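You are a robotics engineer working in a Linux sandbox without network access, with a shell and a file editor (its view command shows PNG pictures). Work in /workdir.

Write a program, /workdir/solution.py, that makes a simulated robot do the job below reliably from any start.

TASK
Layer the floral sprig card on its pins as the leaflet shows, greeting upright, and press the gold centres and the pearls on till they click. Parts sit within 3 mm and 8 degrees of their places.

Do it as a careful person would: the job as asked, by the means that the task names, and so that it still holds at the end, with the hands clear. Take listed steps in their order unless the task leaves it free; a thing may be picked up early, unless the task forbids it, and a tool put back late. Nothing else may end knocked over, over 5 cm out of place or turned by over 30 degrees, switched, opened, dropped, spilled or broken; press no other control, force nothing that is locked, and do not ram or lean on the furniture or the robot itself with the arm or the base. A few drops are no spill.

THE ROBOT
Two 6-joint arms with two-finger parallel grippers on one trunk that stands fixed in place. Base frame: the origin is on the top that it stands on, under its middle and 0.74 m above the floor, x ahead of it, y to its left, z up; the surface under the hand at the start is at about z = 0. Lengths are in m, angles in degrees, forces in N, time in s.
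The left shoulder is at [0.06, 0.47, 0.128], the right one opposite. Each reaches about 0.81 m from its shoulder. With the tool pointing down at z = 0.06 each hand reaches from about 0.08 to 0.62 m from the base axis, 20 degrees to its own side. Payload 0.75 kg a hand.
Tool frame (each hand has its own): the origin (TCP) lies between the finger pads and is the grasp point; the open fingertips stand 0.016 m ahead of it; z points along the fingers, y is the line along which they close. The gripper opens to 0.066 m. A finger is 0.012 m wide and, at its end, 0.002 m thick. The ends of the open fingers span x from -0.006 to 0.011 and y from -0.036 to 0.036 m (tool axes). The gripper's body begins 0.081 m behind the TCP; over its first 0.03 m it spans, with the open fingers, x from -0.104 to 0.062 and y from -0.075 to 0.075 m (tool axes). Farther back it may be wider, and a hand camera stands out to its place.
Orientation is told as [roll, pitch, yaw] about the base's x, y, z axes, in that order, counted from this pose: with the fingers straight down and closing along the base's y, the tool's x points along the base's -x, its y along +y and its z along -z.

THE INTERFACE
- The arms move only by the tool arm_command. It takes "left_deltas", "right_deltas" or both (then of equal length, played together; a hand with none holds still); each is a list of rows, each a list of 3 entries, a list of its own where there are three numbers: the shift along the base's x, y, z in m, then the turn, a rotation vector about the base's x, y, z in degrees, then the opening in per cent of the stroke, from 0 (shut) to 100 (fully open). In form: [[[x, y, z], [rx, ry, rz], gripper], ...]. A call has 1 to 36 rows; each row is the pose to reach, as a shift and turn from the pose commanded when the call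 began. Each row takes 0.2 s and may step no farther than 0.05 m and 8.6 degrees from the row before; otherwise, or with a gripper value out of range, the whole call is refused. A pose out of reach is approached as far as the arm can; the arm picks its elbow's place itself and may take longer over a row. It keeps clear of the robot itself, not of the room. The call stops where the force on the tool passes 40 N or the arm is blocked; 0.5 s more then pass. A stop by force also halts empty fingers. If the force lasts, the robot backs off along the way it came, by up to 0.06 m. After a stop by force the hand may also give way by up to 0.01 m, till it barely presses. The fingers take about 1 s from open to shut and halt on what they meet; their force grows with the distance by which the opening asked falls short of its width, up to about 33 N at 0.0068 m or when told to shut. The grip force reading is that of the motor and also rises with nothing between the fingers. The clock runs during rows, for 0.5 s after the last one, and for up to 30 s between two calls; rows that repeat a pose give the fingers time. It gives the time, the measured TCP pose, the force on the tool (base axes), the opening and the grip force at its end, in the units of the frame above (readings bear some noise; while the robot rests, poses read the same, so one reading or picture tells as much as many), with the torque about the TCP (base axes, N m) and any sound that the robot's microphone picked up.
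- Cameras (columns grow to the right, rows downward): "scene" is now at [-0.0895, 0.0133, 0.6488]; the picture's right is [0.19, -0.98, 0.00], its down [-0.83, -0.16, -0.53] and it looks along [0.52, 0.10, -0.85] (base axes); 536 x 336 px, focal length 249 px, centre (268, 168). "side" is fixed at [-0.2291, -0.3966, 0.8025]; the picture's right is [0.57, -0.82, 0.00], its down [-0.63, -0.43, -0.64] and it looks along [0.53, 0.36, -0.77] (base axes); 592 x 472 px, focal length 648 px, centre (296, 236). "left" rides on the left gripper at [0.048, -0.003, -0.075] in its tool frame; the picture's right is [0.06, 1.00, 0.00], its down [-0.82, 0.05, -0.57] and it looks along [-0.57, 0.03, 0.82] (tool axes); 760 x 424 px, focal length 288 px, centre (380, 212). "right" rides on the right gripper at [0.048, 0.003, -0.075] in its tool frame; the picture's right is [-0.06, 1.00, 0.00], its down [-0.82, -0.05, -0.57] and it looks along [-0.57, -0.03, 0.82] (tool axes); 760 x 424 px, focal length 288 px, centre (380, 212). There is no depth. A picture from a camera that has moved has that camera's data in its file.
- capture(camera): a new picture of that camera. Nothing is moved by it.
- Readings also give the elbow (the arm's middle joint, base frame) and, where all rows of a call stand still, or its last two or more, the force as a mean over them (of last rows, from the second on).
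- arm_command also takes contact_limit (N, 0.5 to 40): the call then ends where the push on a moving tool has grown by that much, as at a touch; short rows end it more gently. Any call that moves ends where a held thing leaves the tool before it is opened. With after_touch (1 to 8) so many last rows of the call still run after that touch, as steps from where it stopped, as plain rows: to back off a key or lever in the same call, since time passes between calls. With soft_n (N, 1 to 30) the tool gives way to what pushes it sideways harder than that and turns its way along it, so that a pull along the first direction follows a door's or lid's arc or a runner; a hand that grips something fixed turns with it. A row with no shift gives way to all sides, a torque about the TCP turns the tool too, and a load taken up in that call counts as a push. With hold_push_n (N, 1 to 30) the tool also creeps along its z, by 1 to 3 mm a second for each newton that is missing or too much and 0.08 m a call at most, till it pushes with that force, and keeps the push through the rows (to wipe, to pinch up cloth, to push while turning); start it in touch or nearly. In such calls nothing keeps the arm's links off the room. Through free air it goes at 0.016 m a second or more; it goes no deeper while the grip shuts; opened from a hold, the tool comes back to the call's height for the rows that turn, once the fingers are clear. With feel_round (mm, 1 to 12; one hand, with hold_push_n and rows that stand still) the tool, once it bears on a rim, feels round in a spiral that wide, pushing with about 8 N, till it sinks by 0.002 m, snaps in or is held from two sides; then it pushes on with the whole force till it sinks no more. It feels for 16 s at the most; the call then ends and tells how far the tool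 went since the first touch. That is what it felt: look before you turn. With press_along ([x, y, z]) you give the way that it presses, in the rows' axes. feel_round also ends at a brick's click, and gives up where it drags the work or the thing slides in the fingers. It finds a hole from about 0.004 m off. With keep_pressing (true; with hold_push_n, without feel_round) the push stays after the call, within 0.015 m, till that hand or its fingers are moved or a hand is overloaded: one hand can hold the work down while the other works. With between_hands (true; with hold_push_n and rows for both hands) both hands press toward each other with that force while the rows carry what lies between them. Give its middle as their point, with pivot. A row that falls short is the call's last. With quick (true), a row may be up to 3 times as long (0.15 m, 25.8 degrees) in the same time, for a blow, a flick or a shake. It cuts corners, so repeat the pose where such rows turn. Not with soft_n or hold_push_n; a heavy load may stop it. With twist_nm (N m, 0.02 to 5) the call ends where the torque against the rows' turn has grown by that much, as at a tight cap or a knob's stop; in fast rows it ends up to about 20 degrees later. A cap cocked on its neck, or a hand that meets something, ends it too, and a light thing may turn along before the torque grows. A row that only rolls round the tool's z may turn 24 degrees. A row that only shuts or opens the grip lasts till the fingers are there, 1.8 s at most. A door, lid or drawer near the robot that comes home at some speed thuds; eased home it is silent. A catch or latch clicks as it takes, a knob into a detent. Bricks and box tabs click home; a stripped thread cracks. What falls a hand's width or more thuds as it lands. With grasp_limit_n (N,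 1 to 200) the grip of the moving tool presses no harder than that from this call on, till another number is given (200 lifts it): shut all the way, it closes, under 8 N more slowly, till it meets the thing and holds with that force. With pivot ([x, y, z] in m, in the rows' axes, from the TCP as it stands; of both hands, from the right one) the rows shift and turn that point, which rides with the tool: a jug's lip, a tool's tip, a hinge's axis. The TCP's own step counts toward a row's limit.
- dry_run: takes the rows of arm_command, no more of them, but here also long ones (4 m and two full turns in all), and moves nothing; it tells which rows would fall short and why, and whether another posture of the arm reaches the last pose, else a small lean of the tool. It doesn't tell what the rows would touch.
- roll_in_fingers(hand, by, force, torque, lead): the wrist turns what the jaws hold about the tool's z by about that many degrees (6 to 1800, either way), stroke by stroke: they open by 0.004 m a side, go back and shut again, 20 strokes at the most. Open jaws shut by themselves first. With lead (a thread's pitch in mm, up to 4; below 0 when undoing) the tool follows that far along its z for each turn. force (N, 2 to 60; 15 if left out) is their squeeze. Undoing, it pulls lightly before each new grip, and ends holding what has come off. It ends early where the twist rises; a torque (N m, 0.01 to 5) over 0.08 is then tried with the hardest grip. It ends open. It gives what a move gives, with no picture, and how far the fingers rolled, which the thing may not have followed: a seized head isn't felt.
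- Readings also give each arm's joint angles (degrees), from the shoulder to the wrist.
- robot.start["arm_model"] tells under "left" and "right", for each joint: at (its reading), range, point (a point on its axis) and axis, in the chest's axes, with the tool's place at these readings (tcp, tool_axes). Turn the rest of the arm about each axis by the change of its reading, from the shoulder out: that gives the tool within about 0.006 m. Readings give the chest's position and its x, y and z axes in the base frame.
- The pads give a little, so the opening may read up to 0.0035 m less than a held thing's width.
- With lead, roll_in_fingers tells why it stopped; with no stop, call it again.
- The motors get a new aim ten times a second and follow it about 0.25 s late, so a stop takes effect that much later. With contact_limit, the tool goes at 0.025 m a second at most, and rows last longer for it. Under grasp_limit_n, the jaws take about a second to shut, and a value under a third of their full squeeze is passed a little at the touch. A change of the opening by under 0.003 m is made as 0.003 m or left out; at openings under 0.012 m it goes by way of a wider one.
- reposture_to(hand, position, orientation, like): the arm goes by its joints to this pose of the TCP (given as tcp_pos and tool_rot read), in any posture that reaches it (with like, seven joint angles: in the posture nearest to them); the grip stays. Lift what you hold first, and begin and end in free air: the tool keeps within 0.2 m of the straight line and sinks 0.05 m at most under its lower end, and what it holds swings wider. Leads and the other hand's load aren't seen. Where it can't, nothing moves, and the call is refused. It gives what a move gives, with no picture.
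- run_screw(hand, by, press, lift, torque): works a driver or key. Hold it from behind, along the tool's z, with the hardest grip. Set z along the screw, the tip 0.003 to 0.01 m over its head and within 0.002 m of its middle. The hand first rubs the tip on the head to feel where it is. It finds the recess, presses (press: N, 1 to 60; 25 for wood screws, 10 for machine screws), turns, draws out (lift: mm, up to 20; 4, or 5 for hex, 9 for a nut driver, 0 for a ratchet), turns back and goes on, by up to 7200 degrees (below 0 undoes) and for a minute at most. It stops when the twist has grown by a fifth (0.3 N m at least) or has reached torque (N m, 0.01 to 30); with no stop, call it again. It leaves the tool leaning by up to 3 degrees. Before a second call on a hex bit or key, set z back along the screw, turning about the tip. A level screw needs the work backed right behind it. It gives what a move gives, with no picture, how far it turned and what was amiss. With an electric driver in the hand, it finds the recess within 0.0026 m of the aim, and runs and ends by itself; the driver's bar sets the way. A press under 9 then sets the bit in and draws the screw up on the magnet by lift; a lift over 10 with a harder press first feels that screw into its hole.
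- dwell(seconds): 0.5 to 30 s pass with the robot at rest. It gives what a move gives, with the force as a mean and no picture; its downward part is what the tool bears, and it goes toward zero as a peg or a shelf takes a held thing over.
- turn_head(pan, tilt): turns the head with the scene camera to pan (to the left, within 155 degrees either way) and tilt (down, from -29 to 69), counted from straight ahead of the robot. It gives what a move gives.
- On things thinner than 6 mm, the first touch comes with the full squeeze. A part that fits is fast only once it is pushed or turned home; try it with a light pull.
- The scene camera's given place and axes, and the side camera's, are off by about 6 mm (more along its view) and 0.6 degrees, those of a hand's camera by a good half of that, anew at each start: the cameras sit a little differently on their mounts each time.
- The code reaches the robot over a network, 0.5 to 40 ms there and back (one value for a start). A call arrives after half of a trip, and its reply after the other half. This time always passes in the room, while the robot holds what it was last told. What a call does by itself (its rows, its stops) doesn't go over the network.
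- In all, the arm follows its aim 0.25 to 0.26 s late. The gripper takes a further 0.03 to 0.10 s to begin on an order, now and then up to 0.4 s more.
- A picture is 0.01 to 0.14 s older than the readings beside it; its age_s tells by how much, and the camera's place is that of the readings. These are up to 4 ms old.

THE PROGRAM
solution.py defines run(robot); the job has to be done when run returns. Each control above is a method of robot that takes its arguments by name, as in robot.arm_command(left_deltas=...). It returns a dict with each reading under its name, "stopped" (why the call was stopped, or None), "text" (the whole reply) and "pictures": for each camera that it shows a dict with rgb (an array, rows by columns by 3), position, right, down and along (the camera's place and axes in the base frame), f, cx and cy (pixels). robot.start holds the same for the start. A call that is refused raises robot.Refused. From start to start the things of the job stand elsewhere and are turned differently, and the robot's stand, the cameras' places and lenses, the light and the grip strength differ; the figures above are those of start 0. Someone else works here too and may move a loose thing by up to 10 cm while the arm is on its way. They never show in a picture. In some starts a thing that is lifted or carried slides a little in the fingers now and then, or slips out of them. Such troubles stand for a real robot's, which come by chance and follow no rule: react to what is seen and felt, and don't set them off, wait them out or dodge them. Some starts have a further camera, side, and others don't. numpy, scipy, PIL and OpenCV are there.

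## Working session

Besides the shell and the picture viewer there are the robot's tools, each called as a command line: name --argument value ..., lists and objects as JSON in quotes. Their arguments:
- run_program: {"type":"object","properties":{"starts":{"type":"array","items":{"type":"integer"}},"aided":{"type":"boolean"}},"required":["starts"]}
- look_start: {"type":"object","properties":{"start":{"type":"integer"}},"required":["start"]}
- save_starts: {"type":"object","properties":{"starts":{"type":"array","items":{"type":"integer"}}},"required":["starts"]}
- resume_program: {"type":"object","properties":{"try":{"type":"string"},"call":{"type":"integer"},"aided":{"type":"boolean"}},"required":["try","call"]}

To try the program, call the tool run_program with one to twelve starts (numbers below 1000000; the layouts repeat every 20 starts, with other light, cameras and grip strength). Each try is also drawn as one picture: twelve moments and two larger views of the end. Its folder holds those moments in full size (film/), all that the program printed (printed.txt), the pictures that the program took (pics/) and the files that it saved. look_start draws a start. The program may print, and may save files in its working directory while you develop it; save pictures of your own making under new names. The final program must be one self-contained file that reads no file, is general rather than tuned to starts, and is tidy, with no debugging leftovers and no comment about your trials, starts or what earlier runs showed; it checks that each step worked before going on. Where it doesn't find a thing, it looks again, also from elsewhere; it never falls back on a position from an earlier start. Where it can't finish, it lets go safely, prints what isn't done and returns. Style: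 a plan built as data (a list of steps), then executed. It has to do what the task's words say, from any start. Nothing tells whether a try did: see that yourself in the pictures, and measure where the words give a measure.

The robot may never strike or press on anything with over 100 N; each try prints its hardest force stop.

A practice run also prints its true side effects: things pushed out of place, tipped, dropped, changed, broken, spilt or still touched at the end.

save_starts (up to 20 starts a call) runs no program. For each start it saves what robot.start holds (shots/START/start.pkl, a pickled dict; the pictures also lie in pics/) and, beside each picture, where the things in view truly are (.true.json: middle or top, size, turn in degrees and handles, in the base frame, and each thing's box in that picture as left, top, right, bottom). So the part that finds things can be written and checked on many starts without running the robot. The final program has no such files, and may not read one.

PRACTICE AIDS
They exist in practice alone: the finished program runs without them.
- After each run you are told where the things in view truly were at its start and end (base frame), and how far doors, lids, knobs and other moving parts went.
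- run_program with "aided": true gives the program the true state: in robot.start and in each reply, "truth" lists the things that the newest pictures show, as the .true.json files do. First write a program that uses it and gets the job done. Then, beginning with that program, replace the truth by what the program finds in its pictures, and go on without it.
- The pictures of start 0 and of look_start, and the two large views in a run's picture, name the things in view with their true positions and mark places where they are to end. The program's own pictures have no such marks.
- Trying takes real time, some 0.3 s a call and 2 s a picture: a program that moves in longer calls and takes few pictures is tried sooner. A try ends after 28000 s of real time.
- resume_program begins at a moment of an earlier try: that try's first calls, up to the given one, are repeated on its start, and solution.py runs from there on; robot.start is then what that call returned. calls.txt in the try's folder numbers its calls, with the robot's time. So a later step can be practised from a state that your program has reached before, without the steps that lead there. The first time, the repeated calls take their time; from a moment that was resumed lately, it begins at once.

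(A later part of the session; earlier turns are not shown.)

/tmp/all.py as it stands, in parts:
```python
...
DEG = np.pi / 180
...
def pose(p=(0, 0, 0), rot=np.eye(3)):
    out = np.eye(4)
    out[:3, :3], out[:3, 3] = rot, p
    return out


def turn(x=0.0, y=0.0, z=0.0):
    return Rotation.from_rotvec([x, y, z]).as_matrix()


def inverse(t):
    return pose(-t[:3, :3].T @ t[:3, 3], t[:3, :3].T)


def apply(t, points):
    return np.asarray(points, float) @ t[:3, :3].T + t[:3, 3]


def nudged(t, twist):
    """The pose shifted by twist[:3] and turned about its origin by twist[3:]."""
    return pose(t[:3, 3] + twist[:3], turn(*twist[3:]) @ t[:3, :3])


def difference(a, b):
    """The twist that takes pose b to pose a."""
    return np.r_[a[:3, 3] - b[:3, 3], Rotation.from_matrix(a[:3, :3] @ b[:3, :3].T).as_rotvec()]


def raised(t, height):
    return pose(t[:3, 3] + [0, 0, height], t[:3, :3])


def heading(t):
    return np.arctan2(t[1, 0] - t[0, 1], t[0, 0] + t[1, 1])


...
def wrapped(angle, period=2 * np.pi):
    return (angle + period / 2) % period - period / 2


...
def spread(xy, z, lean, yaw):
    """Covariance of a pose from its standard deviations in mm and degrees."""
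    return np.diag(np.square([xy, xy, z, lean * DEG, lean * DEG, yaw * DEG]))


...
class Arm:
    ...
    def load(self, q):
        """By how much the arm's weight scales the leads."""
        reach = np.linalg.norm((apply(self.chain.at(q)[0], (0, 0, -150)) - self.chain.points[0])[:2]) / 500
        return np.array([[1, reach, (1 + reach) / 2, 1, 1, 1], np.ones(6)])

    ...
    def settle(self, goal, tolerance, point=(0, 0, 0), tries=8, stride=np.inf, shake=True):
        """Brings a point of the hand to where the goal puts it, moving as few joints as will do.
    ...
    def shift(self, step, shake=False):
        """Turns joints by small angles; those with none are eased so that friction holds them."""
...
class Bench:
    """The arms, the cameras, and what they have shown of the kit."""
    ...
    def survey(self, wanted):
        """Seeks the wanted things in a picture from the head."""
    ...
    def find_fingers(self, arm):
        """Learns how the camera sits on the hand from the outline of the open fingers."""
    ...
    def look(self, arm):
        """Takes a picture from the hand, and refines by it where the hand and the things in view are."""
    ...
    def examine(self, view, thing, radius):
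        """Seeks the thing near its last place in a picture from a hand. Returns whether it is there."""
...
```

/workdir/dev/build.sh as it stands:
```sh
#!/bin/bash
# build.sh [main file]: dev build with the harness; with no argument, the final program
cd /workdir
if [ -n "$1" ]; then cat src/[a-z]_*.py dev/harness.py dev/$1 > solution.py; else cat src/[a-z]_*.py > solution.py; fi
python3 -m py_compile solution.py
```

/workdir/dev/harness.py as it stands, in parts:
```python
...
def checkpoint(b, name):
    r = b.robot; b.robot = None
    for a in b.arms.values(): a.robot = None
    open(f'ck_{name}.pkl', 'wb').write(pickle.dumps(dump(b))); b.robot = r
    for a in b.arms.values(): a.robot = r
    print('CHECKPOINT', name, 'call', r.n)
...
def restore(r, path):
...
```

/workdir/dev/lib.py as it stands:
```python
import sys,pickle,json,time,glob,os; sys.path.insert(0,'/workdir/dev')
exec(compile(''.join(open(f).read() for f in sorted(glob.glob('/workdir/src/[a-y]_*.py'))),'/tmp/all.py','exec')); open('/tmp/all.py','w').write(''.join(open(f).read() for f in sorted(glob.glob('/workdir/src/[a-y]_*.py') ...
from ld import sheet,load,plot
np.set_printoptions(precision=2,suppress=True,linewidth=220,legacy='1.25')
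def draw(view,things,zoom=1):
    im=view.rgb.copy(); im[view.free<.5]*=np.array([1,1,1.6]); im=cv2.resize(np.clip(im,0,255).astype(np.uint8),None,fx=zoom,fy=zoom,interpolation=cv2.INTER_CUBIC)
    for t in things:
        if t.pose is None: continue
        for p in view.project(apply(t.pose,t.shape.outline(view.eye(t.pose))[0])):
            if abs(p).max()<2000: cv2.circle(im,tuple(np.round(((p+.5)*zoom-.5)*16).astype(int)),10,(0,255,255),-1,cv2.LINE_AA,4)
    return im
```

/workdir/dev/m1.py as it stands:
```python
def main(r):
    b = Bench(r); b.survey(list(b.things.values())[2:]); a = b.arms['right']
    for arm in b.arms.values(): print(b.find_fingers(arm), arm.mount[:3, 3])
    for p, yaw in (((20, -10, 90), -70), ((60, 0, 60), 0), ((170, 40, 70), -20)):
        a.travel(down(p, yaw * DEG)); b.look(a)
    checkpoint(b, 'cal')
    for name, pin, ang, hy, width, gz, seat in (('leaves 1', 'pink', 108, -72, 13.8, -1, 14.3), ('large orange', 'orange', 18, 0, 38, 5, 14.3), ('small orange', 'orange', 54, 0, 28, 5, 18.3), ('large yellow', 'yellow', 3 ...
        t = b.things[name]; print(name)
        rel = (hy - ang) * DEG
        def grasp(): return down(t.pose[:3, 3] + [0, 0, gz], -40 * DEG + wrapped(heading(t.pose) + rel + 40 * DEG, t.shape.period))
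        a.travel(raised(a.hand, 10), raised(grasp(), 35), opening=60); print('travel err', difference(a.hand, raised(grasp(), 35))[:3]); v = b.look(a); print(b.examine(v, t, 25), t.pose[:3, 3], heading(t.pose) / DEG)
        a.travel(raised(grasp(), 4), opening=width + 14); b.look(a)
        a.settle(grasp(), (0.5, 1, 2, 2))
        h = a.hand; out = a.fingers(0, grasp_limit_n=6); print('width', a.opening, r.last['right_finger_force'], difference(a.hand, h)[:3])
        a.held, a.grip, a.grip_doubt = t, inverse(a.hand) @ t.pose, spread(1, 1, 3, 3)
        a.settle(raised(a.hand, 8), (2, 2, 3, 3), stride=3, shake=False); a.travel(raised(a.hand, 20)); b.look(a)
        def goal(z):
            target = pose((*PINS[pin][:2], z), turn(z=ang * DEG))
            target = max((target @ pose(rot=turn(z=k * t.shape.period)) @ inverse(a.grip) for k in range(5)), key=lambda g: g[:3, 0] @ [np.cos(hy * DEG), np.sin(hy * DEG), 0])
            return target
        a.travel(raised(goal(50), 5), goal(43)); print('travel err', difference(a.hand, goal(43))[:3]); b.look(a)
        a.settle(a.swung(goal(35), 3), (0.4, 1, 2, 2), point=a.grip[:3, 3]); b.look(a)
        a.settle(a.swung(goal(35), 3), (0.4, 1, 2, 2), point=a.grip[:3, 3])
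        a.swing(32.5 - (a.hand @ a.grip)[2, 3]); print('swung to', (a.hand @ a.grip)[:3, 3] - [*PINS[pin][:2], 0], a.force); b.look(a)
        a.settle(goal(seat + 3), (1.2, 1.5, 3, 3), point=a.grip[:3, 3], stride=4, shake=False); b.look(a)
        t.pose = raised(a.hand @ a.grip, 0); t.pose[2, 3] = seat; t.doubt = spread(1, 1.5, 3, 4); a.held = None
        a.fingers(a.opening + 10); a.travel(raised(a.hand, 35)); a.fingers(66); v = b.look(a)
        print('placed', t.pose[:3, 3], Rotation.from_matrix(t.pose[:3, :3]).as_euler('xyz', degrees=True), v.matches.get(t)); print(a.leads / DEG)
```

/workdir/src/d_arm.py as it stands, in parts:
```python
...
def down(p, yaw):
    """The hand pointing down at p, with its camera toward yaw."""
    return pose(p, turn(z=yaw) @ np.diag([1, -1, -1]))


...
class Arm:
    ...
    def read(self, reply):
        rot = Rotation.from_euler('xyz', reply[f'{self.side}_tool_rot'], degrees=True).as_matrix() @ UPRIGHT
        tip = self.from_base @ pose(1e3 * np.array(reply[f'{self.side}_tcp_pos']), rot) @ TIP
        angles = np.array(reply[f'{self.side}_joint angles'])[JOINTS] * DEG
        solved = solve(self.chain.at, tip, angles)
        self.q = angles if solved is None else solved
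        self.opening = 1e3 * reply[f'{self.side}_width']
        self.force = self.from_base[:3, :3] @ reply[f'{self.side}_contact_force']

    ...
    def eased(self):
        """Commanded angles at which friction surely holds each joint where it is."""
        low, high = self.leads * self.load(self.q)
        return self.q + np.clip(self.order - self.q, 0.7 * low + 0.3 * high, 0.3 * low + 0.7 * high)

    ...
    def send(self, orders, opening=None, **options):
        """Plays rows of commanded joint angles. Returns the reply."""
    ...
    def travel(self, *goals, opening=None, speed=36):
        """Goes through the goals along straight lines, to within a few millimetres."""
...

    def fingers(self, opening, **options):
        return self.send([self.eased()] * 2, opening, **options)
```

View /workdir/v/s.png

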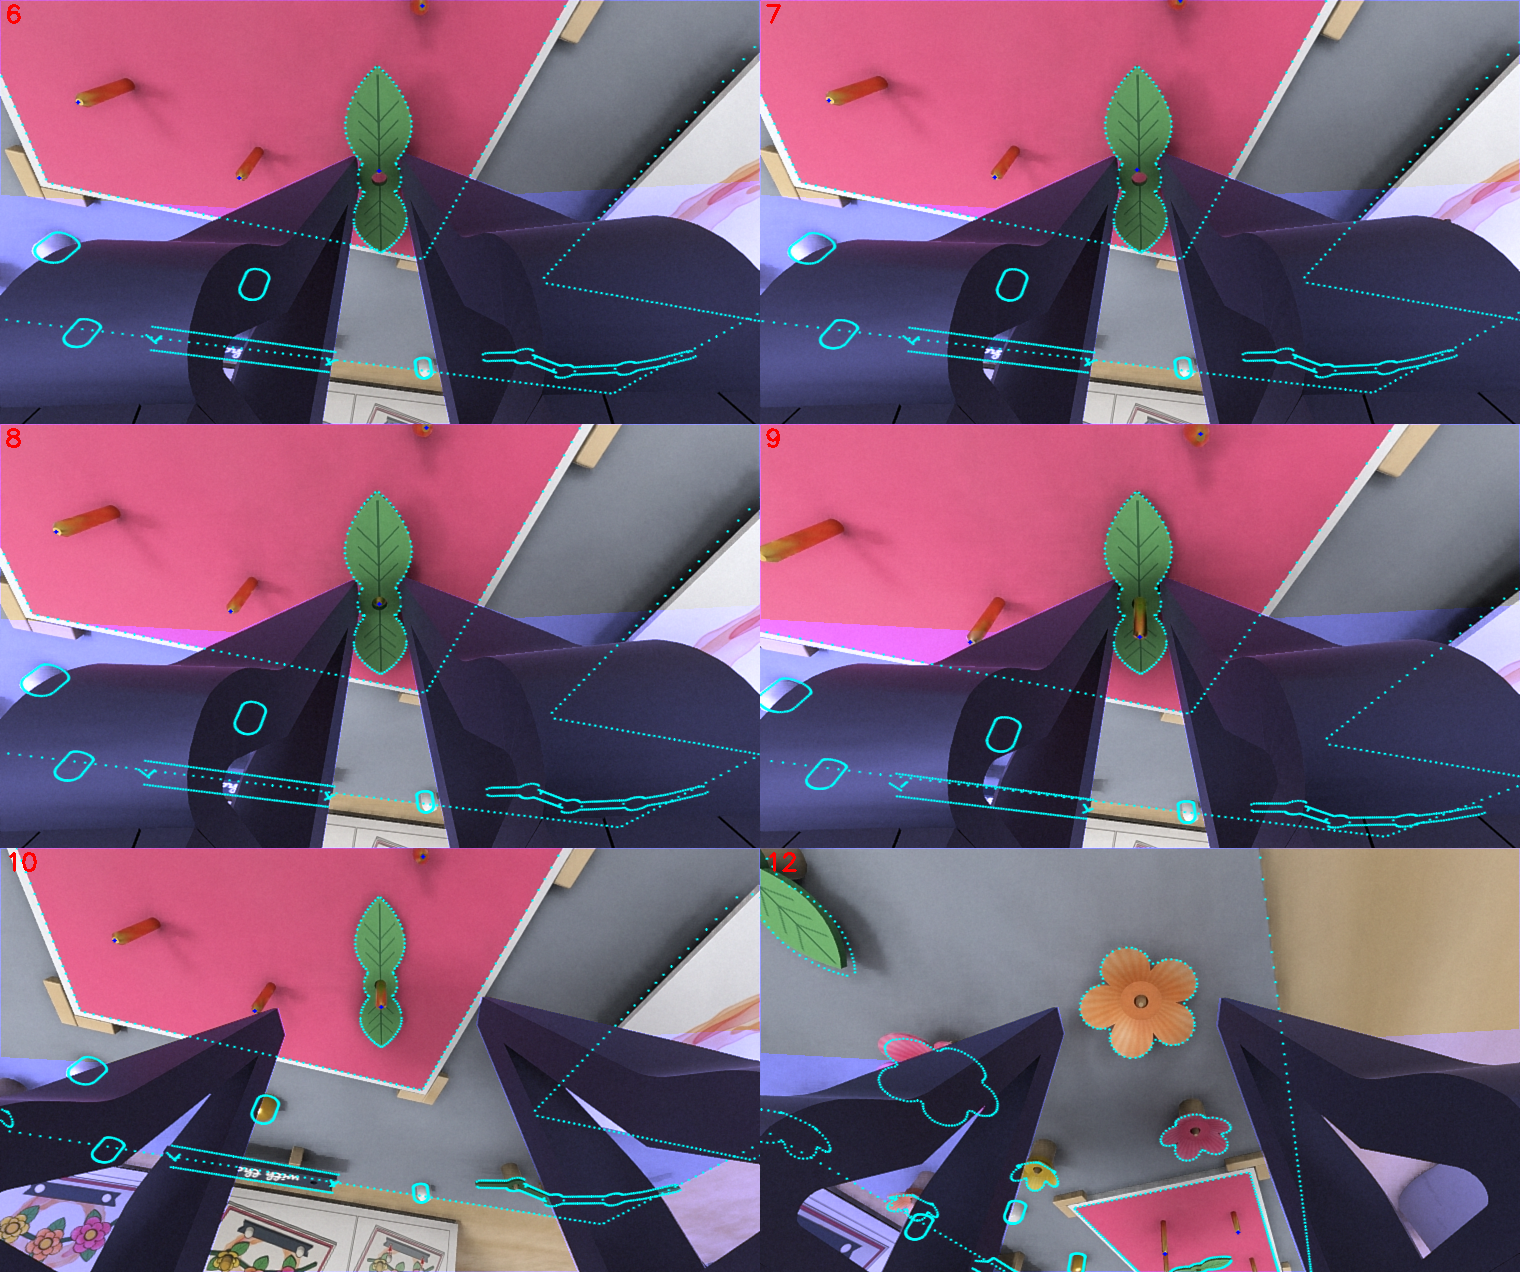

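```bash
cd /workdir && python3 - <<'E'
s=open('src/d_arm.py').read()
s=s.replace('''    def fingers(self, opening, **options):
        return self.send([self.eased()] * 2, opening, **options)
''','''    def fingers(self, opening):
        self.send([self.eased()] * 3, opening)

    def squeeze(self, force):
        """Shuts the fingers with that force. Returns whether they hold something."""
        for _ in range(4):
            before = self.opening
            self.send([self.eased()] * 4, 0, grasp_limit_n=force)
            if self.pinch > 0.5 * force or before - self.opening < 0.3:
                break
        return self.opening > 0.8
''')
s=s.replace("        self.opening = 1e3 * reply[f'{self.side}_width']\n","        self.opening, self.pinch = 1e3 * reply[f'{self.side}_width'], reply[f'{self.side}_finger_force']\n")
open('src/d_arm.py','w').write(s)
s=open('dev/m1.py').read()
s=s.replace("def main(r):\n","""def span(shape, yaw, at=(0, 0)):
    p = (shape.points[:, :2] - at) @ turn(z=yaw)[:2, :2]; y = p[abs(p[:, 0]) < 6, 1]
    return np.r_[at + turn(z=yaw)[:2, 1] * (y.max() + y.min()) / 2, 0], y.max() - y.min()
def main(r):
""")
s=s.replace("""    b = Bench(r); b.survey(list(b.things.values())[2:]); a = b.arms['right']
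    for arm in b.arms.values(): print(b.find_fingers(arm), arm.mount[:3, 3])
    for p, yaw in (((20, -10, 90), -70), ((60, 0, 60), 0), ((170, 40, 70), -20)):
        a.travel(down(p, yaw * DEG)); b.look(a)
    checkpoint(b, 'cal')
""","""    b = restore(r, '/workdir/runs/011_start0/ck_cal.pkl'); a = b.arms['right']
""")
s=s.replace("('leaves 1', 'pink', 108, -72, 13.8, -1, 14.3), ","")
s=s.replace("('large yellow', 'yellow', 36, -18, 34, 5, 14.3)","('large yellow', 'yellow', 36, -18, 34, 5, 14.3), ('small yellow', 'yellow', 0, -18, 34, 5, 18.3)")
s=s.replace("        def grasp(): return down(t.pose[:3, 3] + [0, 0, gz], -40 * DEG + wrapped(heading(t.pose) + rel + 40 * DEG, t.shape.period))\n","""        def grasp():
            yaw = -40 * DEG + wrapped(heading(t.pose) + rel + 40 * DEG, t.shape.period)
            return down(apply(t.pose, span(t.shape, yaw - heading(t.pose))[0]) + [0, 0, gz], yaw)
        print(span(t.shape, rel)); width = span(t.shape, rel)[1]
""")
s=s.replace("out = a.fingers(0, grasp_limit_n=6)","a.squeeze(6)").replace("spread(1, 1, 3, 3)\n","spread(1, 1, 3, 3); b.look(a)\n")
open('dev/m1.py','w').write(s)
E
dev/build.sh m1.py
```

```text
(no output)
```

resume_program --try "011_start0" --call 17

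```text
start 0: the program ran to its end; ended at 74 s after 43 calls; force stops 0; side effects: sprig orange large broken; sprig orange large is still touched; picture: runs/012_start0/film.png
truly, at the start (base frame, m): inked panel middle [0.198, 0.22, 0.024], turned -90.0 degrees; sprig stem middle [0.325, 0.223, 0.023], turned -90.0 degrees; leaf pair middle [0.343, -0.305, 0.022], turned -90.0 degrees; large pink blossom middle [0.255, -0.227, 0.026], turned -90.0 degrees; small pink blossom middle [0.167, -0.156, 0.025], turned -90.0 degrees; leaf pair middle [0.255, -0.305, 0.022], turned -90.0 degrees; large orange blossom middle [0.167, -0.227, 0.026], turned -90.0 degrees; small orange blossom middle [0.343, -0.156, 0.025], turned -90.0 degrees; leaf pair middle [0.167, -0.305, 0.022], turned -90.0 degrees; large yellow blossom middle [0.343, -0.227, 0.026], turned -90.0 degrees; small yellow blossom middle [0.255, -0.156, 0.025], turned -90.0 degrees; greeting banner middle [0.366, -0.01, 0.025], turned -90.0 degrees; gold flower centre middle [0.355, -0.097, 0.016], turned 70.0 degrees; gold flower centre middle [0.387, -0.114, 0.016], turned -179.0 degrees; gold flower centre middle [0.31, -0.01, 0.016], turned -90.0 degrees; white pearl middle [0.38, 0.124, 0.015], turned 123.0 degrees
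truly, at the end (base frame, m): inked panel middle [0.198, 0.22, 0.024], turned -90.0 degrees; sprig stem middle [0.325, 0.223, 0.023], turned -90.0 degrees; leaf pair middle [0.343, -0.305, 0.022], turned -90.0 degrees; large pink blossom middle [0.255, -0.227, 0.026], turned -90.0 degrees; small pink blossom middle [0.167, -0.156, 0.025], turned -90.0 degrees; leaf pair middle [0.255, -0.305, 0.022], turned -90.0 degrees; large orange blossom middle [0.222, -0.008, 0.039], turned -109.0 degrees; small orange blossom middle [0.343, -0.156, 0.025], turned -90.0 degrees; leaf pair middle [0.167, -0.305, 0.022], turned -90.0 degrees; large yellow blossom middle [0.343, -0.227, 0.026], turned -90.0 degrees; small yellow blossom middle [0.255, -0.156, 0.025], turned -90.0 degrees; greeting banner middle [0.366, -0.01, 0.025], turned -90.0 degrees; gold flower centre middle [0.355, -0.097, 0.016], turned 70.0 degrees; gold flower centre middle [0.387, -0.114, 0.016], turned -179.0 degrees; gold flower centre middle [0.31, -0.01, 0.016], turned -90.0 degrees; white pearl middle [0.38, 0.124, 0.015], turned 123.0 degrees
 call 18 r at [218. -42.  52.] innov [ 0.18 -0.02 -0.12] hits 185 / 225 grip [-4.99  4.   11.41] [-6.9 18.3  3.7] 31 64
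travel err [-0.66 -1.69 -1.76]
  look 4 call 20 r at [ 4. 20. 54.] innov [ 0.69 -0.37 -0.33] hits 185 / 244 grip [-5.09  4.04 11.47] [-0.4  0.8 18.2] 24 65
  settle False xy [2.3 1.1 0.2 0.6 0.6 0.5 0.9 0.7 0.5] z [-2.8  2.5  1.3  1.1  0.4 -0.1 -0.1 -0.6  2.4] rot [ 0.3  0.1 -0.3] F [ 5. -2.  1.]
  look 5 call 29 r at [ 4. 22. 49.] innov [0.17 0.02 0.1 ] hits 176 / 242 grip [-5.11  4.07 11.42] [ 0.1  0.5 18.4] 22 65
  settle False xy [0.5 0.7 0.5 1.4 0.7 0.8 0.9 0.5 0.7] z [ 2.3  0.6 -0.2 -0.7  0.4  0.3  0.9  1.5 -0.7] rot [-0.2 -0.  -0.5] F [-13.   2.  -3.]
swung to [ 0.07  0.3  33.72] [ 3.71 -1.28  2.9 ]
  look 6 call 39 r at [ 4. 22. 47.] innov [-0.2  -0.29  0.42] hits 178 / 240 grip [-5.08  4.09 11.4 ] [ 0.1  0.1 18.5] 22 65
   call 43 ['stopped in row 2 (right hand): the held thing left the tool; the commanded pose is now the measured one']
Traceback (most recent call last):
  File "solution.py", line 960, in run
    try: main(r)
         ~~~~^^^
  File "solution.py", line 991, in main
    a.settle(goal(seat + 3), (1.2, 1.5, 3, 3), point=a.grip[:3, 3], stride=4, shake=False); b.look(a)
    ~~~~~~~~^^^^^^^^^^^^^^^^^^^^^^^^^^^^^^^^^^^^^^^^^^^^^^^^^^^^^^^^^^^^^^^^^^^^^^^^^^^^^^
  File "solution.py", line 935, in settle
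    n = len(a.robot.moves); pt = np.array(k.get('point', x[0] if x else (0, 0, 0)), float); e0 = apply(goal, pt) - apply(a.hand, pt); ok = _settle(a, goal, tol, *x, **k)
                                                                                                                                           ~~~~~~~^^^^^^^^^^^^^^^^^^^^^^^
  File "solution.py", line 728, in settle
    self.shift(step / max(1, abs(step).max() / (3 * DEG)), shake)
    ~~~~~~~~~~^^^^^^^^^^^^^^^^^^^^^^^^^^^^^^^^^^^^^^^^^^^^^^^^^^^
  File "solution.py", line 737, in shift
    self.send(orders + np.outer(self.SHAKE[:len(orders)], shaken))
    ~~~~~~~~~^^^^^^^^^^^^^^^^^^^^^^^^^^^^^^^^^^^^^^^^^^^^^^^^^^^^^
  File "solution.py", line 930, in send
    q0 = a.q; o0 = a.order; out = _send(a, orders, *x, **k)
                                  ~~~~~^^^^^^^^^^^^^^^^^^^^
  File "solution.py", line 677, in send
    raise Trouble(f"the {self.side} arm was stopped: {reply['stopped']}")
<run_path>.Trouble: the right arm was stopped: stopped in row 2 (right hand): the held thing left the tool; the commanded pose is now the measured one

calls 43 pics 7 real 62
```

```bash
cd /workdir && head -14 runs/012_start0/printed.txt; python3 dev/show.py 012_start0 1 2 3 4 5 6 raw=1 crop=220,20,540,260 z=1.6 cols=3
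```

```text
large orange
(array([0.39, 1.19, 0.  ]), 37.48465607787976)
travel err [ 1.26  1.38 -0.47]
  look 0 call 2 r at [216. -39.  61.] innov [-1.53 -0.53  0.97] hits 428 / 508
True [216.21 -41.06  21.  ] 0.00308337157592811
  look 1 call 4 r at [216. -40.  30.] innov [ 0.01 -0.06 -0.7 ] hits 304 / 347
  settle True xy [0.9 1.  1.1 0.6 0.5 0.9 0.6 0.5 0.4] z [-4.1  0.6  0.6  0.6  0.6  0.5  0.5  0.5  0.5] rot [-0.4  0.8  0.1] F [ 2. -0. -0.]
width 34.7 5.2 [-0.55 -0.4   0.01]
  look 2 call 14 r at [216. -40.  26.] innov [-0.07  0.06  0.04] hits 174 / 196 grip [-4.07  1.25 10.13] [1.8 8.4 0.6] 59 71
  settle True xy [0.  0.5 0.5] z [8.  4.4 1.7] rot [-0.3 -0.7  0.2] F [-7.  2. -4.]
  look 3 call 18 r at [218. -42.  52.] innov [ 0.18 -0.02 -0.12] hits 185 / 225 grip [-4.99  4.   11.41] [-6.9 18.3  3.7] 31 64
travel err [-0.66 -1.69 -1.76]
  look 4 call 20 r at [ 4. 20. 54.] innov [ 0.69 -0.37 -0.33] hits 185 / 244 grip [-5.09  4.04 11.47] [-0.4  0.8 18.2] 24 65
  settle False xy [2.3 1.1 0.2 0.6 0.6 0.5 0.9 0.7 0.5] z [-2.8  2.5  1.3  1.1  0.4 -0.1 -0.1 -0.6  2.4] rot [ 0.3  0.1 -0.3] F [ 5. -2.  1.]
```

View /workdir/v/s.png

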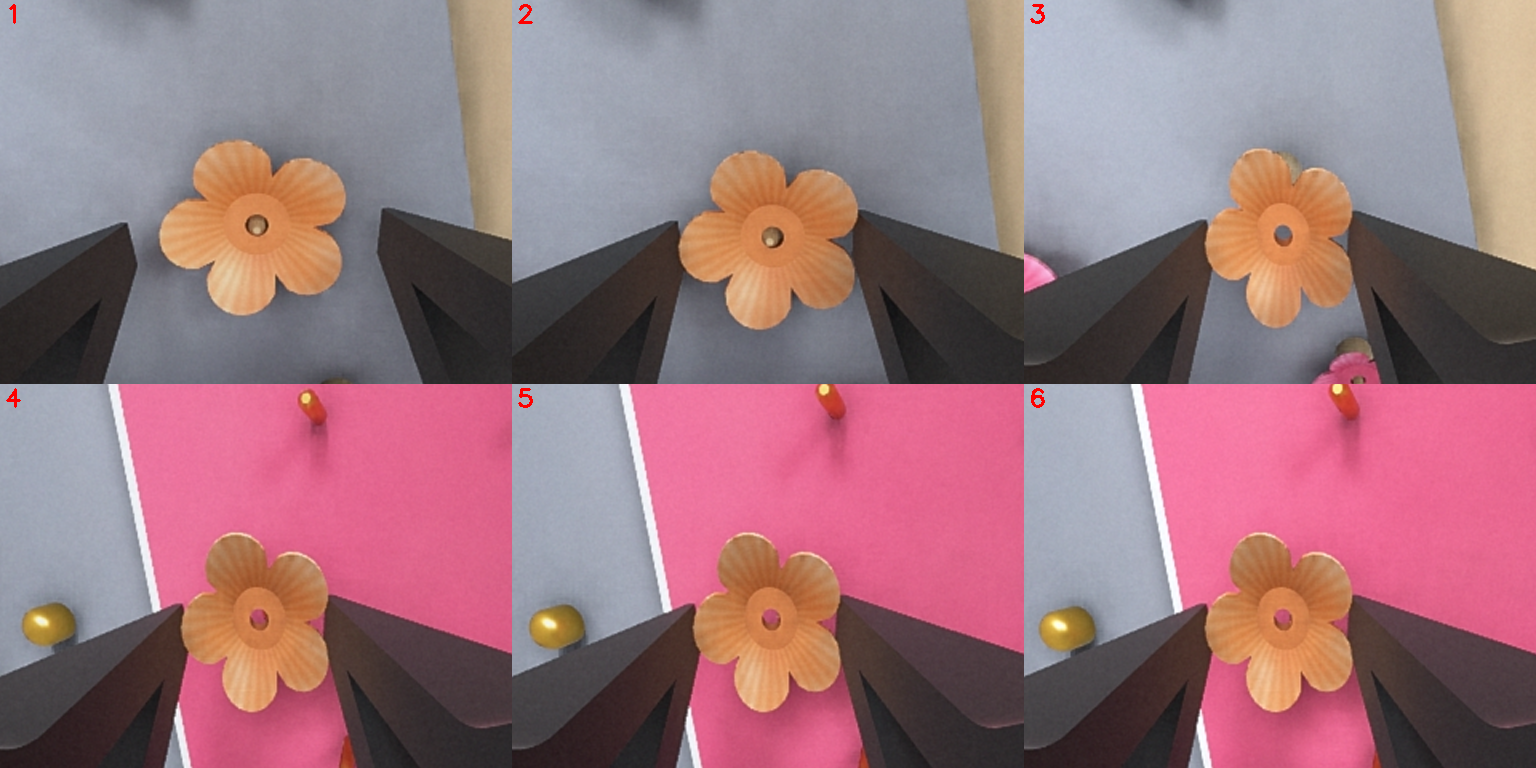

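```bash
cd /workdir && python3 - <<'E'
exec(open('/workdir/dev/lib.py').read())
looks,moves=load('012_start0')
for m in moves: print(m[0],m[2],m[8][:3,3].round(1),m[9].round(),round(m[10],1),'dq',(m[5]-m[3])/DEG,'lead',(m[6]-m[5])/DEG)
E
ls runs/012_start0/film; cat shots/0/pics/*right.true.json | head -c 1500
```

```text
1 8 [217.3 -38.3  60.5] [-9.  3. -0.] 59.8 dq [  8.74 -12.33  16.9   -0.36  -4.46   8.23] lead [ 0.45 -0.95 -0.18 -0.01 -0.02  0.47]
3 4 [215.9 -40.4  30.8] [-2.  1.  5.] 51.1 dq [ 0.24  3.66  3.15  0.09 -6.8  -1.77] lead [ 0.19 -0.11 -0.    0.13 -0.23  0.04]
5 5 [217.4 -40.3  25.4] [ 3. -1. -1.] 51.1 dq [-0.01  0.9   0.12 -0.25 -0.28  0.86] lead [ 0.14 -0.21 -0.37  0.04  0.09  0.05]
6 5 [216.2 -41.   25.4] [-2.  1. -0.] 51.1 dq [ 0.21  0.03 -0.04  0.02 -0.17  0.31] lead [-0.08 -0.47 -0.33  0.02  0.01 -0.26]
7 5 [217.1 -40.2  25.4] [ 2. -2.  1.] 51.1 dq [ 0.11 -0.05  0.05 -0.52  0.06  0.13] lead [-0.15 -0.43 -0.39  0.2  -0.05 -0.18]
8 5 [216.9 -40.3  25.4] [-1. -1.  0.] 51.1 dq [-0.12  0.02 -0.03  0.26  0.02 -0.28] lead [ 0.07 -0.46 -0.36 -0.06 -0.14  0.23]
9 5 [215.7 -40.3  25.5] [-3.  2. -1.] 51.1 dq [ 0.15  0.06 -0.09 -0.11 -0.16  0.33] lead [-0.07 -0.52 -0.27  0.16 -0.05 -0.25]
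10 5 [215.9 -39.7  25.5] [ 1. -1. -0.] 51.1 dq [-0.04 -0.01  0.01 -0.13 -0.02 -0.06] lead [-0.   -0.51 -0.28  0.09  0.15  0.01]
11 5 [216.  -40.   25.5] [-2.  1.  1.] 51.1 dq [ 0.05 -0.03  0.04  0.    0.01  0.15] lead [-0.05 -0.48 -0.32  0.09  0.25 -0.14]
12 5 [217.  -40.   25.5] [ 2. -0. -0.] 51.1 dq [ 0.1  -0.02  0.04 -0.27  0.17  0.16] lead [-0.14 -0.46 -0.35  0.28  0.15 -0.2 ]
13 4 [216.4 -40.4  25.5] [-2. -0.  1.] 34.7 dq [ 0.04  0.   -0.01  0.14 -0.08  0.06] lead [-0.08 -0.46 -0.34  0.15  0.23 -0.1 ]
15 2 [216.9 -40.5  29.1] [-8.  3. -2.] 29.0 dq [ 0.   -0.77  0.02 -0.05  0.46  0.2 ] lead [-0.04 -0.88 -0.36  0.2   0.31 -0.24]
16 2 [215.8 -40.3  31.8] [-7.  2. -4.] 28.7 dq [ 0.01 -0.52 -0.06  0.07  0.08 -0.04] lead [-0.05 -1.07 -0.3   0.13  0.2  -0.01]
17 3 [217.4 -41.8  52.5] [ 0.  1. -7.] 28.7 dq [ 0.01 -2.86 -1.63  0.29  4.6  -0.09] lead [-0.04 -0.62 -1.03  0.29  0.26 -0.15]
19 18 [ 3.4 20.2 54.1] [-3. -0.  5.] 28.7 dq [  9.61  47.7  -69.07 -14.7   33.65  -2.48] lead [ 0.15 -0.16 -0.37 -0.18  0.33 -0.04]
21 5 [ 4.1 21.1 48.5] [3. 0. 4.] 28.7 dq [-0.02  0.63 -0.01 -0.28 -0.3  -0.12] lead [ 0.15 -0.43 -0.45 -0.06  0.14  0.09]
22 5 [ 3.8 21.9 49.7] [-17.   4.  -2.] 28.7 dq [ 0.01 -0.09 -0.06 -0.21 -0.   -0.1 ] lead [ 0.12 -1.9  -0.4   0.01  0.11  0.12]
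23 2 [ 3.7 21.4 49.8] [-12.   2.  -4.] 28.7 dq [ 0.02 -0.02 -0.    0.08  0.03  0.32] lead [ 0.11 -1.92 -0.46 -0.07  0.08  0.39]
24 5 [ 3.6 21.3 50.6] [-16.   4.  -3.] 28.7 dq [ 0.03 -0.13  0.08 -0.03 -0.07  0.25] lead [ 0.08 -1.82 -0.54 -0.1   0.15 -0.15]
25 5 [ 4.1 21.6 51.1] [ 6. -0. -4.] 28.7 dq [-0.   -0.03 -0.   -0.11  0.12 -0.05] lead [ 0.08 -1.34 -0.54 -0.13  0.03  0.01]
26 5 [ 4.  22.8 51. ] [-6.  1. -1.] 28.7 dq [ 0.01  0.02  0.03 -0.32 -0.1  -0.06] lead [ 0.07 -1.36 -0.57  0.15  0.11  0.07]
27 5 [ 3.1 21.6 51.6] [-2.  1. -2.] 28.7 dq [-0.   -0.05 -0.12  0.39 -0.03 -0.09] lead [ 0.08 -1.31 -0.45 -0.07  0.07  0.17]
28 5 [ 3.6 21.5 48.6] [ 5. -2.  1.] 28.7 dq [-0.    0.5  -0.23 -0.02  0.25  0.02] lead [ 0.08 -0.68 -0.24 -0.14 -0.05  0.08]
30 5 [ 3.2 22.5 50.4] [-15.   3.  -4.] 28.7 dq [-0.02 -0.09 -0.18 -0.19  0.04 -0.04] lead [ 0.1  -2.   -0.28 -0.03 -0.01  0.12]
31 5 [ 3.2 22.  51.2] [-4.  1. -1.] 28.7 dq [ 0.04 -0.01 -0.14  0.05  0.22  0.17] lead [ 0.06 -1.46 -0.32  0.02 -0.08 -0.06]
32 5 [ 2.3 21.9 51.7] [-12.   3.  -0.] 28.7 dq [ 0.02 -0.   -0.12  0.02 -0.06  0.04] lead [ 0.04 -1.45 -0.34  0.    0.12 -0.08]
33 5 [ 3.  22.3 50.6] [5. 0. 2.] 28.7 dq [-0.01  0.17 -0.03 -0.13  0.14 -0.06] lead [ 0.05 -0.49 -0.44  0.05  0.23  0.02]
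34 5 [ 4.  21.4 50.7] [ 6. -1. -1.] 28.7 dq [-0.01  0.01 -0.02  0.2   0.34 -0.02] lead [ 0.06 -0.91 -0.45 -0.09  0.02  0.04]
35 5 [ 2.8 21.7 50. ] [-11.   2.   2.] 28.7 dq [ 0.02 -0.01  0.08 -0.04 -0.45 -0.13] lead [ 0.03 -0.9  -0.54 -0.14  0.37  0.17]
36 5 [ 4.1 22.1 49.4] [-13.   2.   1.] 28.7 dq [-0.02  0.    0.18 -0.13  0.09 -0.06] lead [ 0.06 -0.9  -0.72 -0.1   0.4   0.16]
37 5 [ 3.6 22.7 51.7] [-13.   2.  -3.] 28.7 dq [ 0.02 -0.05 -0.34 -0.17  0.29  0.01] lead [ 0.04 -2.05 -0.39  0.12  0.03  0.1 ]
38 2 [ 4.1 22.2 46.7] [ 4. -1.  3.] 28.7 dq [-0.02  0.58 -0.02  0.15 -0.04  0.01] lead [ 0.06 -0.31 -0.44 -0.03  0.08  0.09]
40 2 [ 4.2 21.7 43.6] [ 6. -2.  2.] 28.7 dq [ 0.03  0.46 -0.08 -0.03  0.03  0.03] lead [ 0.04 -0.41 -0.38 -0.   -0.34  0.06]
41 2 [ 3.3 22.  41.3] [ 4. -0.  5.] 28.7 dq [-0.01  0.14  0.15 -0.01 -0.49  0.06] lead [ 0.05 -0.09 -0.61  0.01  0.07 -0.  ]
42 2 [ 3.4 22.  40.4] [ 7. -2.  6.] 28.7 dq [ 0.    0.14 -0.04 -0.01  0.    0.  ] lead [ 0.04  0.05 -0.57  0.01  0.07 -0.01]
00_0s.png
01_6s.png
02_14s.png
03_26s.png
04_32s.png
05_38s.png
06_45s.png
07_51s.png
08_57s.png
09_69s.png
10_74s.png
11_74s.png
{"time_s": 0.0, "things": [{"name": "inked panel", "centre": [0.198, 0.22, 0.024], "size": [0.164, 0.114, 0.002], "yaw": -90.0, "tilt": 0, "foot_top_z": [0.023, 0.025]}, {"name": "sprig stem", "centre": [0.325, 0.223, 0.023], "size": [0.15, 0.055, 0.003], "yaw": -90.0, "tilt": 0, "foot_top_z": [0.021, 0.024]}, {"name": "leaf pair", "centre": [0.343, -0.305, 0.022], "size": [0.066, 0.019, 0.002], "yaw": -90.0, "tilt": 0, "foot_top_z": [0.021, 0.024], "box": [342, 47, 409, 71]}, {"name": "large pink blossom", "centre": [0.255, -0.227, 0.026], "size": [0.043, 0.044, 0.01], "yaw": -90.0, "tilt": 0, "foot_top_z": [0.021, 0.031]}, {"name": "small pink blossom",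 "centre": [0.167, -0.156, 0.025], "size": [0.031, 0.032, 0.009], "yaw": -90.0, "tilt": 0, "foot_top_z": [0.021, 0.03]}, {"name": "leaf pair", "centre": [0.255, -0.305, 0.022], "size": [0.066, 0.019, 0.002], "yaw": -90.0, "tilt": 0, "foot_top_z": [0.021, 0.024]}, {"name": "large orange blossom", "centre": [0.167, -0.227, 0.026], "size": [0.038, 0.038, 0.01], "yaw": -90.0, "tilt": 0, "foot_top_z": [0.021, 0.031]}, {"name": "small orange blossom", "centre": [0.343, -0.156, 0.025], "size": [0.027, 0.028, 0.009], "yaw": -90.0, "tilt": 0, "foot_top_z": [0.021, 0.03], "box": [515, 33, 545, 66]}, {"name": "leaf pair", "centre": [0.167, -0.305, 0.022], "size": [0.066, 0.019, 0.002], "yaw": -90.0, "tilt": 0, "foot_top_z": [0.021, 0.024]}, {"name": "large yellow blossom", "centre": [0.343, -0.227, 0.026], "size": [0.033, 0.034, 0.01], 
```

View /workdir/runs/012_start0/film.png

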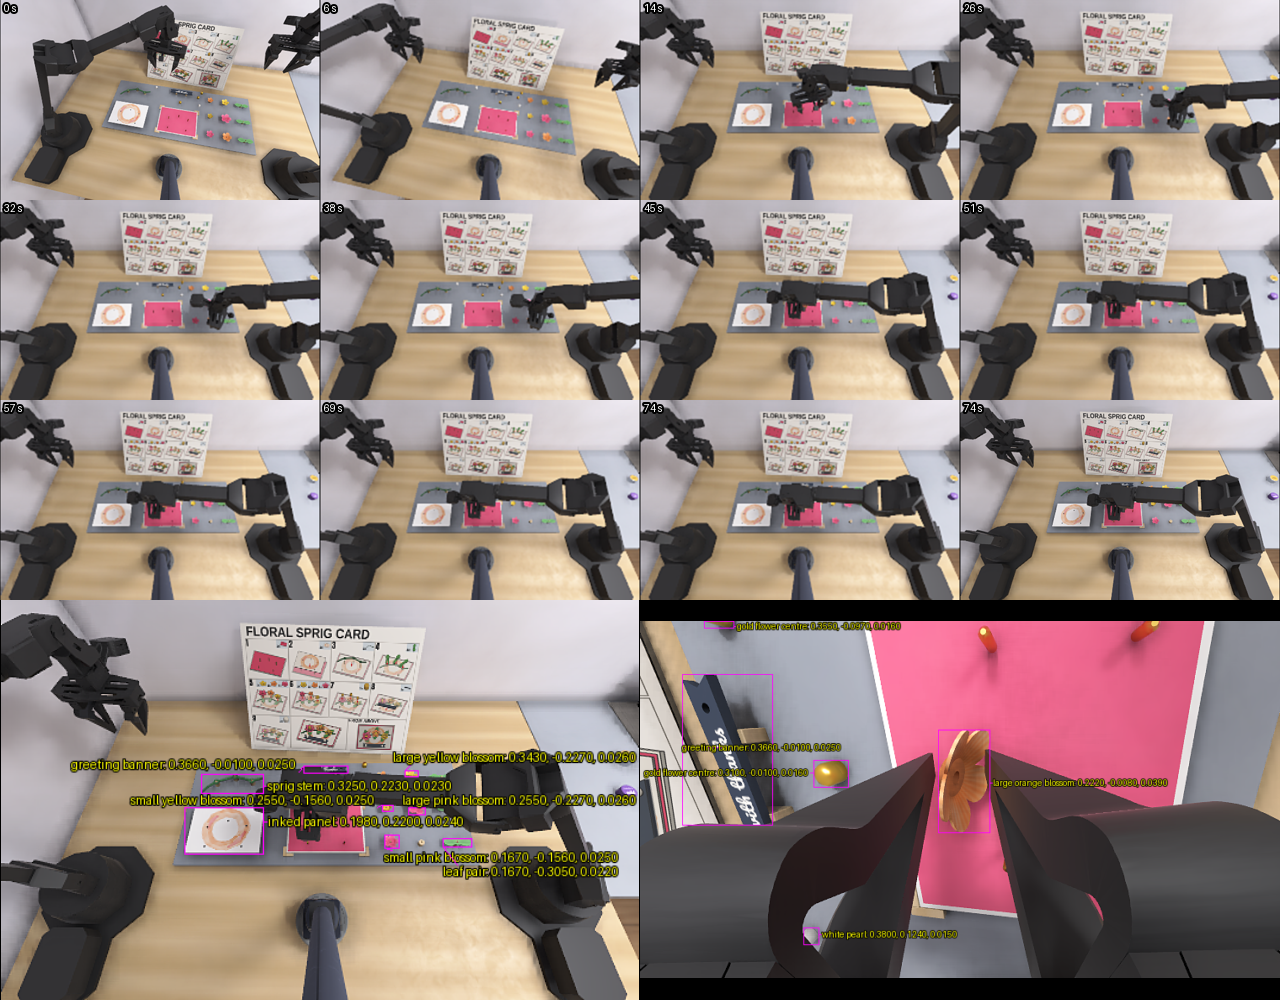

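```bash
cd /workdir && sed -n '16,40p' runs/012_start0/calls.txt | tr '\n' ';'; echo 'def main(r): r.dwell(seconds=0.5)' > dev/idle.py; dev/build.sh idle.py
```

```text
16 20.2 s arm_command;17 20.2 s capture;18 22.4 s arm_command;19 22.4 s capture;20 23.9 s arm_command;21 23.9 s capture;22 25.5 s arm_command;23 27.0 s arm_command;24 28.5 s arm_command;25 30.0 s arm_command;26 31.6 s arm_command;27 33.1 s arm_command;28 34.6 s arm_command;29 36.1 s arm_command;30 37.5 s arm_command;31 37.5 s capture;32 39.1 s arm_command;33 40.0 s arm_command;34 41.1 s arm_command;35 41.1 s capture;36 45.3 s arm_command;37 45.3 s capture;38 46.9 s arm_command;39 48.4 s arm_command;40 49.4 s arm_command;
```

resume_program --try "012_start0" --call 35

```text
start 0: the program ran to its end; ended at 42 s after 1 calls; force stops 0; side effects: sprig orange large is still touched; picture: runs/013_start0/film.png
truly, at the start (base frame, m): inked panel middle [0.198, 0.22, 0.024], turned -90.0 degrees; sprig stem middle [0.325, 0.223, 0.023], turned -90.0 degrees; leaf pair middle [0.343, -0.305, 0.022], turned -90.0 degrees; large pink blossom middle [0.255, -0.227, 0.026], turned -90.0 degrees; small pink blossom middle [0.167, -0.156, 0.025], turned -90.0 degrees; leaf pair middle [0.255, -0.305, 0.022], turned -90.0 degrees; large orange blossom middle [0.167, -0.227, 0.026], turned -90.0 degrees; small orange blossom middle [0.343, -0.156, 0.025], turned -90.0 degrees; leaf pair middle [0.167, -0.305, 0.022], turned -90.0 degrees; large yellow blossom middle [0.343, -0.227, 0.026], turned -90.0 degrees; small yellow blossom middle [0.255, -0.156, 0.025], turned -90.0 degrees; greeting banner middle [0.366, -0.01, 0.025], turned -90.0 degrees; gold flower centre middle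 [0.355, -0.097, 0.016], turned 70.0 degrees; gold flower centre middle [0.387, -0.114, 0.016], turned -179.0 degrees; gold flower centre middle [0.31, -0.01, 0.016], turned -90.0 degrees; white pearl middle [0.38, 0.124, 0.015], turned 123.0 degrees
truly, at the end (base frame, m): inked panel middle [0.198, 0.22, 0.024], turned -90.0 degrees; sprig stem middle [0.325, 0.223, 0.023], turned -90.0 degrees; leaf pair middle [0.343, -0.305, 0.022], turned -90.0 degrees; large pink blossom middle [0.255, -0.227, 0.026], turned -90.0 degrees; small pink blossom middle [0.167, -0.156, 0.025], turned -90.0 degrees; leaf pair middle [0.255, -0.305, 0.022], turned -90.0 degrees; large orange blossom middle [0.165, -0.228, 0.052], turned -89.0 degrees; small orange blossom middle [0.343, -0.156, 0.025], turned -90.0 degrees; leaf pair middle [0.167, -0.305, 0.022], turned -90.0 degrees; large yellow blossom middle [0.343, -0.227, 0.026], turned -90.0 degrees; small yellow blossom middle [0.255, -0.156, 0.025], turned -90.0 degrees; greeting banner middle [0.366, -0.01, 0.025], turned -90.0 degrees; gold flower centre middle [0.387, -0.114, 0.016], turned -179.0 degrees; gold flower centre middle [0.31, -0.01, 0.016], turned -90.0 degrees; white pearl middle [0.38, 0.124, 0.015], turned 123.0 degrees; card base middle [0.208, -0.01, 0.022], turned -90.0 degrees
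calls 1 pics 0 real 1
```

```bash
cd /workdir && cat > dev/m4.py <<'E'
VERBOSE = False
def span(shape, yaw, at=(0, 0)):
    p = (shape.points[:, :2] - at) @ turn(z=yaw)[:2, :2]; y = p[abs(p[:, 0]) < 6.5, 1]
    return np.r_[at + turn(z=yaw)[:2, 1] * (y.max() + y.min()) / 2, 0], y.max() - y.min()
def tr(r, name):
    return [(t['centre'], t['yaw'], t['tilt'], t['foot_top_z']) for t in (r.truth or []) if t['name'].startswith(name)]
def main(r):
    b = restore(r, '/workdir/runs/011_start0/ck_cal.pkl'); a = b.arms['right']
    for name, rel, gz, force, dx in VARIANTS:
        t = b.things[name]; rel = rel * DEG
        def grasp():
            yaw = -40 * DEG + wrapped(heading(t.pose) + rel + 40 * DEG, t.shape.period)
            return down(apply(t.pose, span(t.shape, yaw - heading(t.pose))[0]) + [0, 0, gz], yaw) @ pose((dx, 0, 0))
        width = span(t.shape, rel)[1]; print(name, rel / DEG, gz, force, 'span', width)
        a.travel(raised(a.hand, 10), raised(grasp(), 40), opening=60); v = b.look(a); b.examine(v, t, 25)
        a.travel(raised(grasp(), 4), opening=width + 14); b.look(a)
        a.settle(grasp(), (0.7, 1, 2, 2)); h = a.hand
        a.squeeze(force); a.fingers(0); print('  width', a.opening, a.pinch, difference(a.hand, grasp())[:3])
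        a.held, a.grip, a.grip_doubt = t, inverse(a.hand) @ t.pose, spread(1, 1, 3, 3); b.look(a); print('  ', tr(r, name), a.grip[:3, 3])
        try:
            a.settle(raised(a.hand, 8), (2, 2, 3, 3), stride=3, shake=False); a.travel(raised(a.hand, 12)); a.shift(np.array([0, 0, 0, .1, .1, 0]) * DEG, True); v = b.look(a)
            print('  lifted', a.opening, a.pinch, tr(r, name), a.grip[:3, 3], Rotation.from_matrix((a.hand @ a.grip)[:3, :3]).as_euler('xyz', degrees=True), v.matches[t])
            a.travel(raised(nudged(a.hand, np.r_[-36, 0, 0, 0, 0, 0]), 5), raised(nudged(a.hand, np.r_[-36, 40, 0, 0, 0, 0]), -15))
        except Trouble as e: print(e)
        a.held = None; t.pose = None; a.fingers(60); a.travel(raised(a.hand, 30))
VARIANTS = (('large orange', -18, 0, 3, 0), ('small pink', 0, 0, 3, 0), ('large pink', -18, 0, 6, 0), ('small yellow', -18, 0, 3, 0), ('large yellow', 0, 0, 3, 2), ('small orange', -18, -3, 2, 0))
E
dev/build.sh m4.py
```

```text
(no output)
```

resume_program --try "011_start0" --call 17 --aided true

```text
start 0: the program ran to its end; ended at 142 s after 109 calls; force stops 0; side effects: none; picture: runs/014_start0/film.png
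truly, at the start (base frame, m): inked panel middle [0.198, 0.22, 0.024], turned -90.0 degrees; sprig stem middle [0.325, 0.223, 0.023], turned -90.0 degrees; leaf pair middle [0.343, -0.305, 0.022], turned -90.0 degrees; large pink blossom middle [0.255, -0.227, 0.026], turned -90.0 degrees; small pink blossom middle [0.167, -0.156, 0.025], turned -90.0 degrees; leaf pair middle [0.255, -0.305, 0.022], turned -90.0 degrees; large orange blossom middle [0.167, -0.227, 0.026], turned -90.0 degrees; small orange blossom middle [0.343, -0.156, 0.025], turned -90.0 degrees; leaf pair middle [0.167, -0.305, 0.022], turned -90.0 degrees; large yellow blossom middle [0.343, -0.227, 0.026], turned -90.0 degrees; small yellow blossom middle [0.255, -0.156, 0.025], turned -90.0 degrees; greeting banner middle [0.366, -0.01, 0.025], turned -90.0 degrees; gold flower centre middle [0.355, -0.097, 0.016], turned 70.0 degrees; gold flower centre middle [0.387, -0.114, 0.016], turned -179.0 degrees; gold flower centre middle [0.31, -0.01, 0.016], turned -90.0 degrees; white pearl middle [0.38, 0.124, 0.015], turned 123.0 degrees
truly, at the end (base frame, m): inked panel middle [0.198, 0.22, 0.024], turned -90.0 degrees; sprig stem middle [0.325, 0.223, 0.023], turned -90.0 degrees; leaf pair middle [0.343, -0.305, 0.022], turned -90.0 degrees; large pink blossom middle [0.294, -0.191, 0.014], turned -87.0 degrees; small pink blossom middle [0.205, -0.118, 0.013], turned -90.0 degrees; leaf pair middle [0.255, -0.305, 0.022], turned -90.0 degrees; large orange blossom middle [0.207, -0.191, 0.014], turned -89.0 degrees; small orange blossom middle [0.38, -0.123, 0.019], turned -74.0 degrees; leaf pair middle [0.167, -0.305, 0.022], turned -90.0 degrees; large yellow blossom middle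 [0.386, -0.19, 0.014], turned -84.0 degrees; small yellow blossom middle [0.293, -0.118, 0.013], turned -90.0 degrees; greeting banner middle [0.366, -0.01, 0.025], turned -90.0 degrees; gold flower centre middle [0.355, -0.097, 0.016], turned 70.0 degrees; gold flower centre middle [0.387, -0.114, 0.016], turned -179.0 degrees; gold flower centre middle [0.31, -0.01, 0.016], turned -90.0 degrees; white pearl middle [0.38, 0.124, 0.015], turned 123.0 degrees
large orange -18.0 0 3 span 37.76805474312101
  width 27.3 6.6 [-0.32  0.06 -0.03]
   [([0.167, -0.227, 0.026], -89.0, 0, [0.021, 0.03])] [-0.93  4.68  0.41]
  lifted 26.9 5.3 [([0.165, -0.227, 0.046], -88.0, 4, [0.04, 0.052])] [-2.74  5.21  1.03] [-9.92 10.32  2.  ] Match(shown=59, hits=23)
small pink 0.0 0 3 span 32.3352704551075
  width 29.4 5.5 [-0.02 -0.23 -0.01]
   [([0.168, -0.155, 0.025], -90.0, 0, [0.021, 0.03])] [-4.82  0.    5.48]
  lifted 29.4 4.6 [([0.166, -0.156, 0.046], -90.0, 0, [0.042, 0.051])] [-5.07  0.01  5.86] [8.64 3.8  0.43] Match(shown=53, hits=47)
large pink -18.0 0 6 span 43.495289073197924
  width 36.0 2.2 [-0.08 -0.18 -0.2 ]
   [([0.255, -0.227, 0.026], -90.0, 0, [0.021, 0.031])] [-6.91  0.    9.65]
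  lifted 32.2 4.1 [([0.253, -0.228, 0.046], -91.0, 1, [0.041, 0.051])] [-7.67 -1.88 10.3 ] [33.21 14.74 -0.66] Match(shown=96, hits=58)
small yellow -18.0 0 3 span 23.86524807437081
  width 23.099999999999998 2.7 [-0.63 -0.77  1.23]
   [([0.254, -0.155, 0.026], -90.0, 1, [0.021, 0.03])] [-0.57  0.52  1.29]
  lifted 23.099999999999998 3.4 [([0.253, -0.155, 0.045], -90.0, 4, [0.04, 0.051])] [-0.88  0.44  1.26] [ 2.49  2.57 -0.68] Match(shown=48, hits=45)
large yellow 0.0 0 3 span 34.20558723158062
  width 32.5 2.1 [ 0.96 -0.38  0.35]
   [([0.344, -0.228, 0.026], -90.0, 0, [0.021, 0.031])] [-3.98  0.14  1.64]
  lifted 32.5 2.3 [([0.345, -0.227, 0.047], -86.0, 3, [0.041, 0.053])] [-5.39  0.73  3.32] [1.4  4.8  3.97] Match(shown=56, hits=49)
small orange -18.0 -3 2 span 27.234459567223162
  width 25.2 2.8 [ 0.77 -0.27  0.35]
   [([0.343, -0.156, 0.025], -90.0, 1, [0.021, 0.03])] [-1.51  0.38 -2.34]
  lifted 25.2 1.5 [([0.341, -0.153, 0.048], -94.0, 2, [0.043, 0.053])] [-3.15  0.71 -2.88] [-0.31  3.37 -4.28] Match(shown=51, hits=45)
calls 109 pics 24 real 147
```

```bash
cd /workdir && python3 dev/show.py 014_start0 1 2 3 5 6 7 9 10 11 13 14 15 17 18 19 21 22 23 raw=1 crop=270,70,490,250 z=1.2 cols=6
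```

```text
(no output)
```

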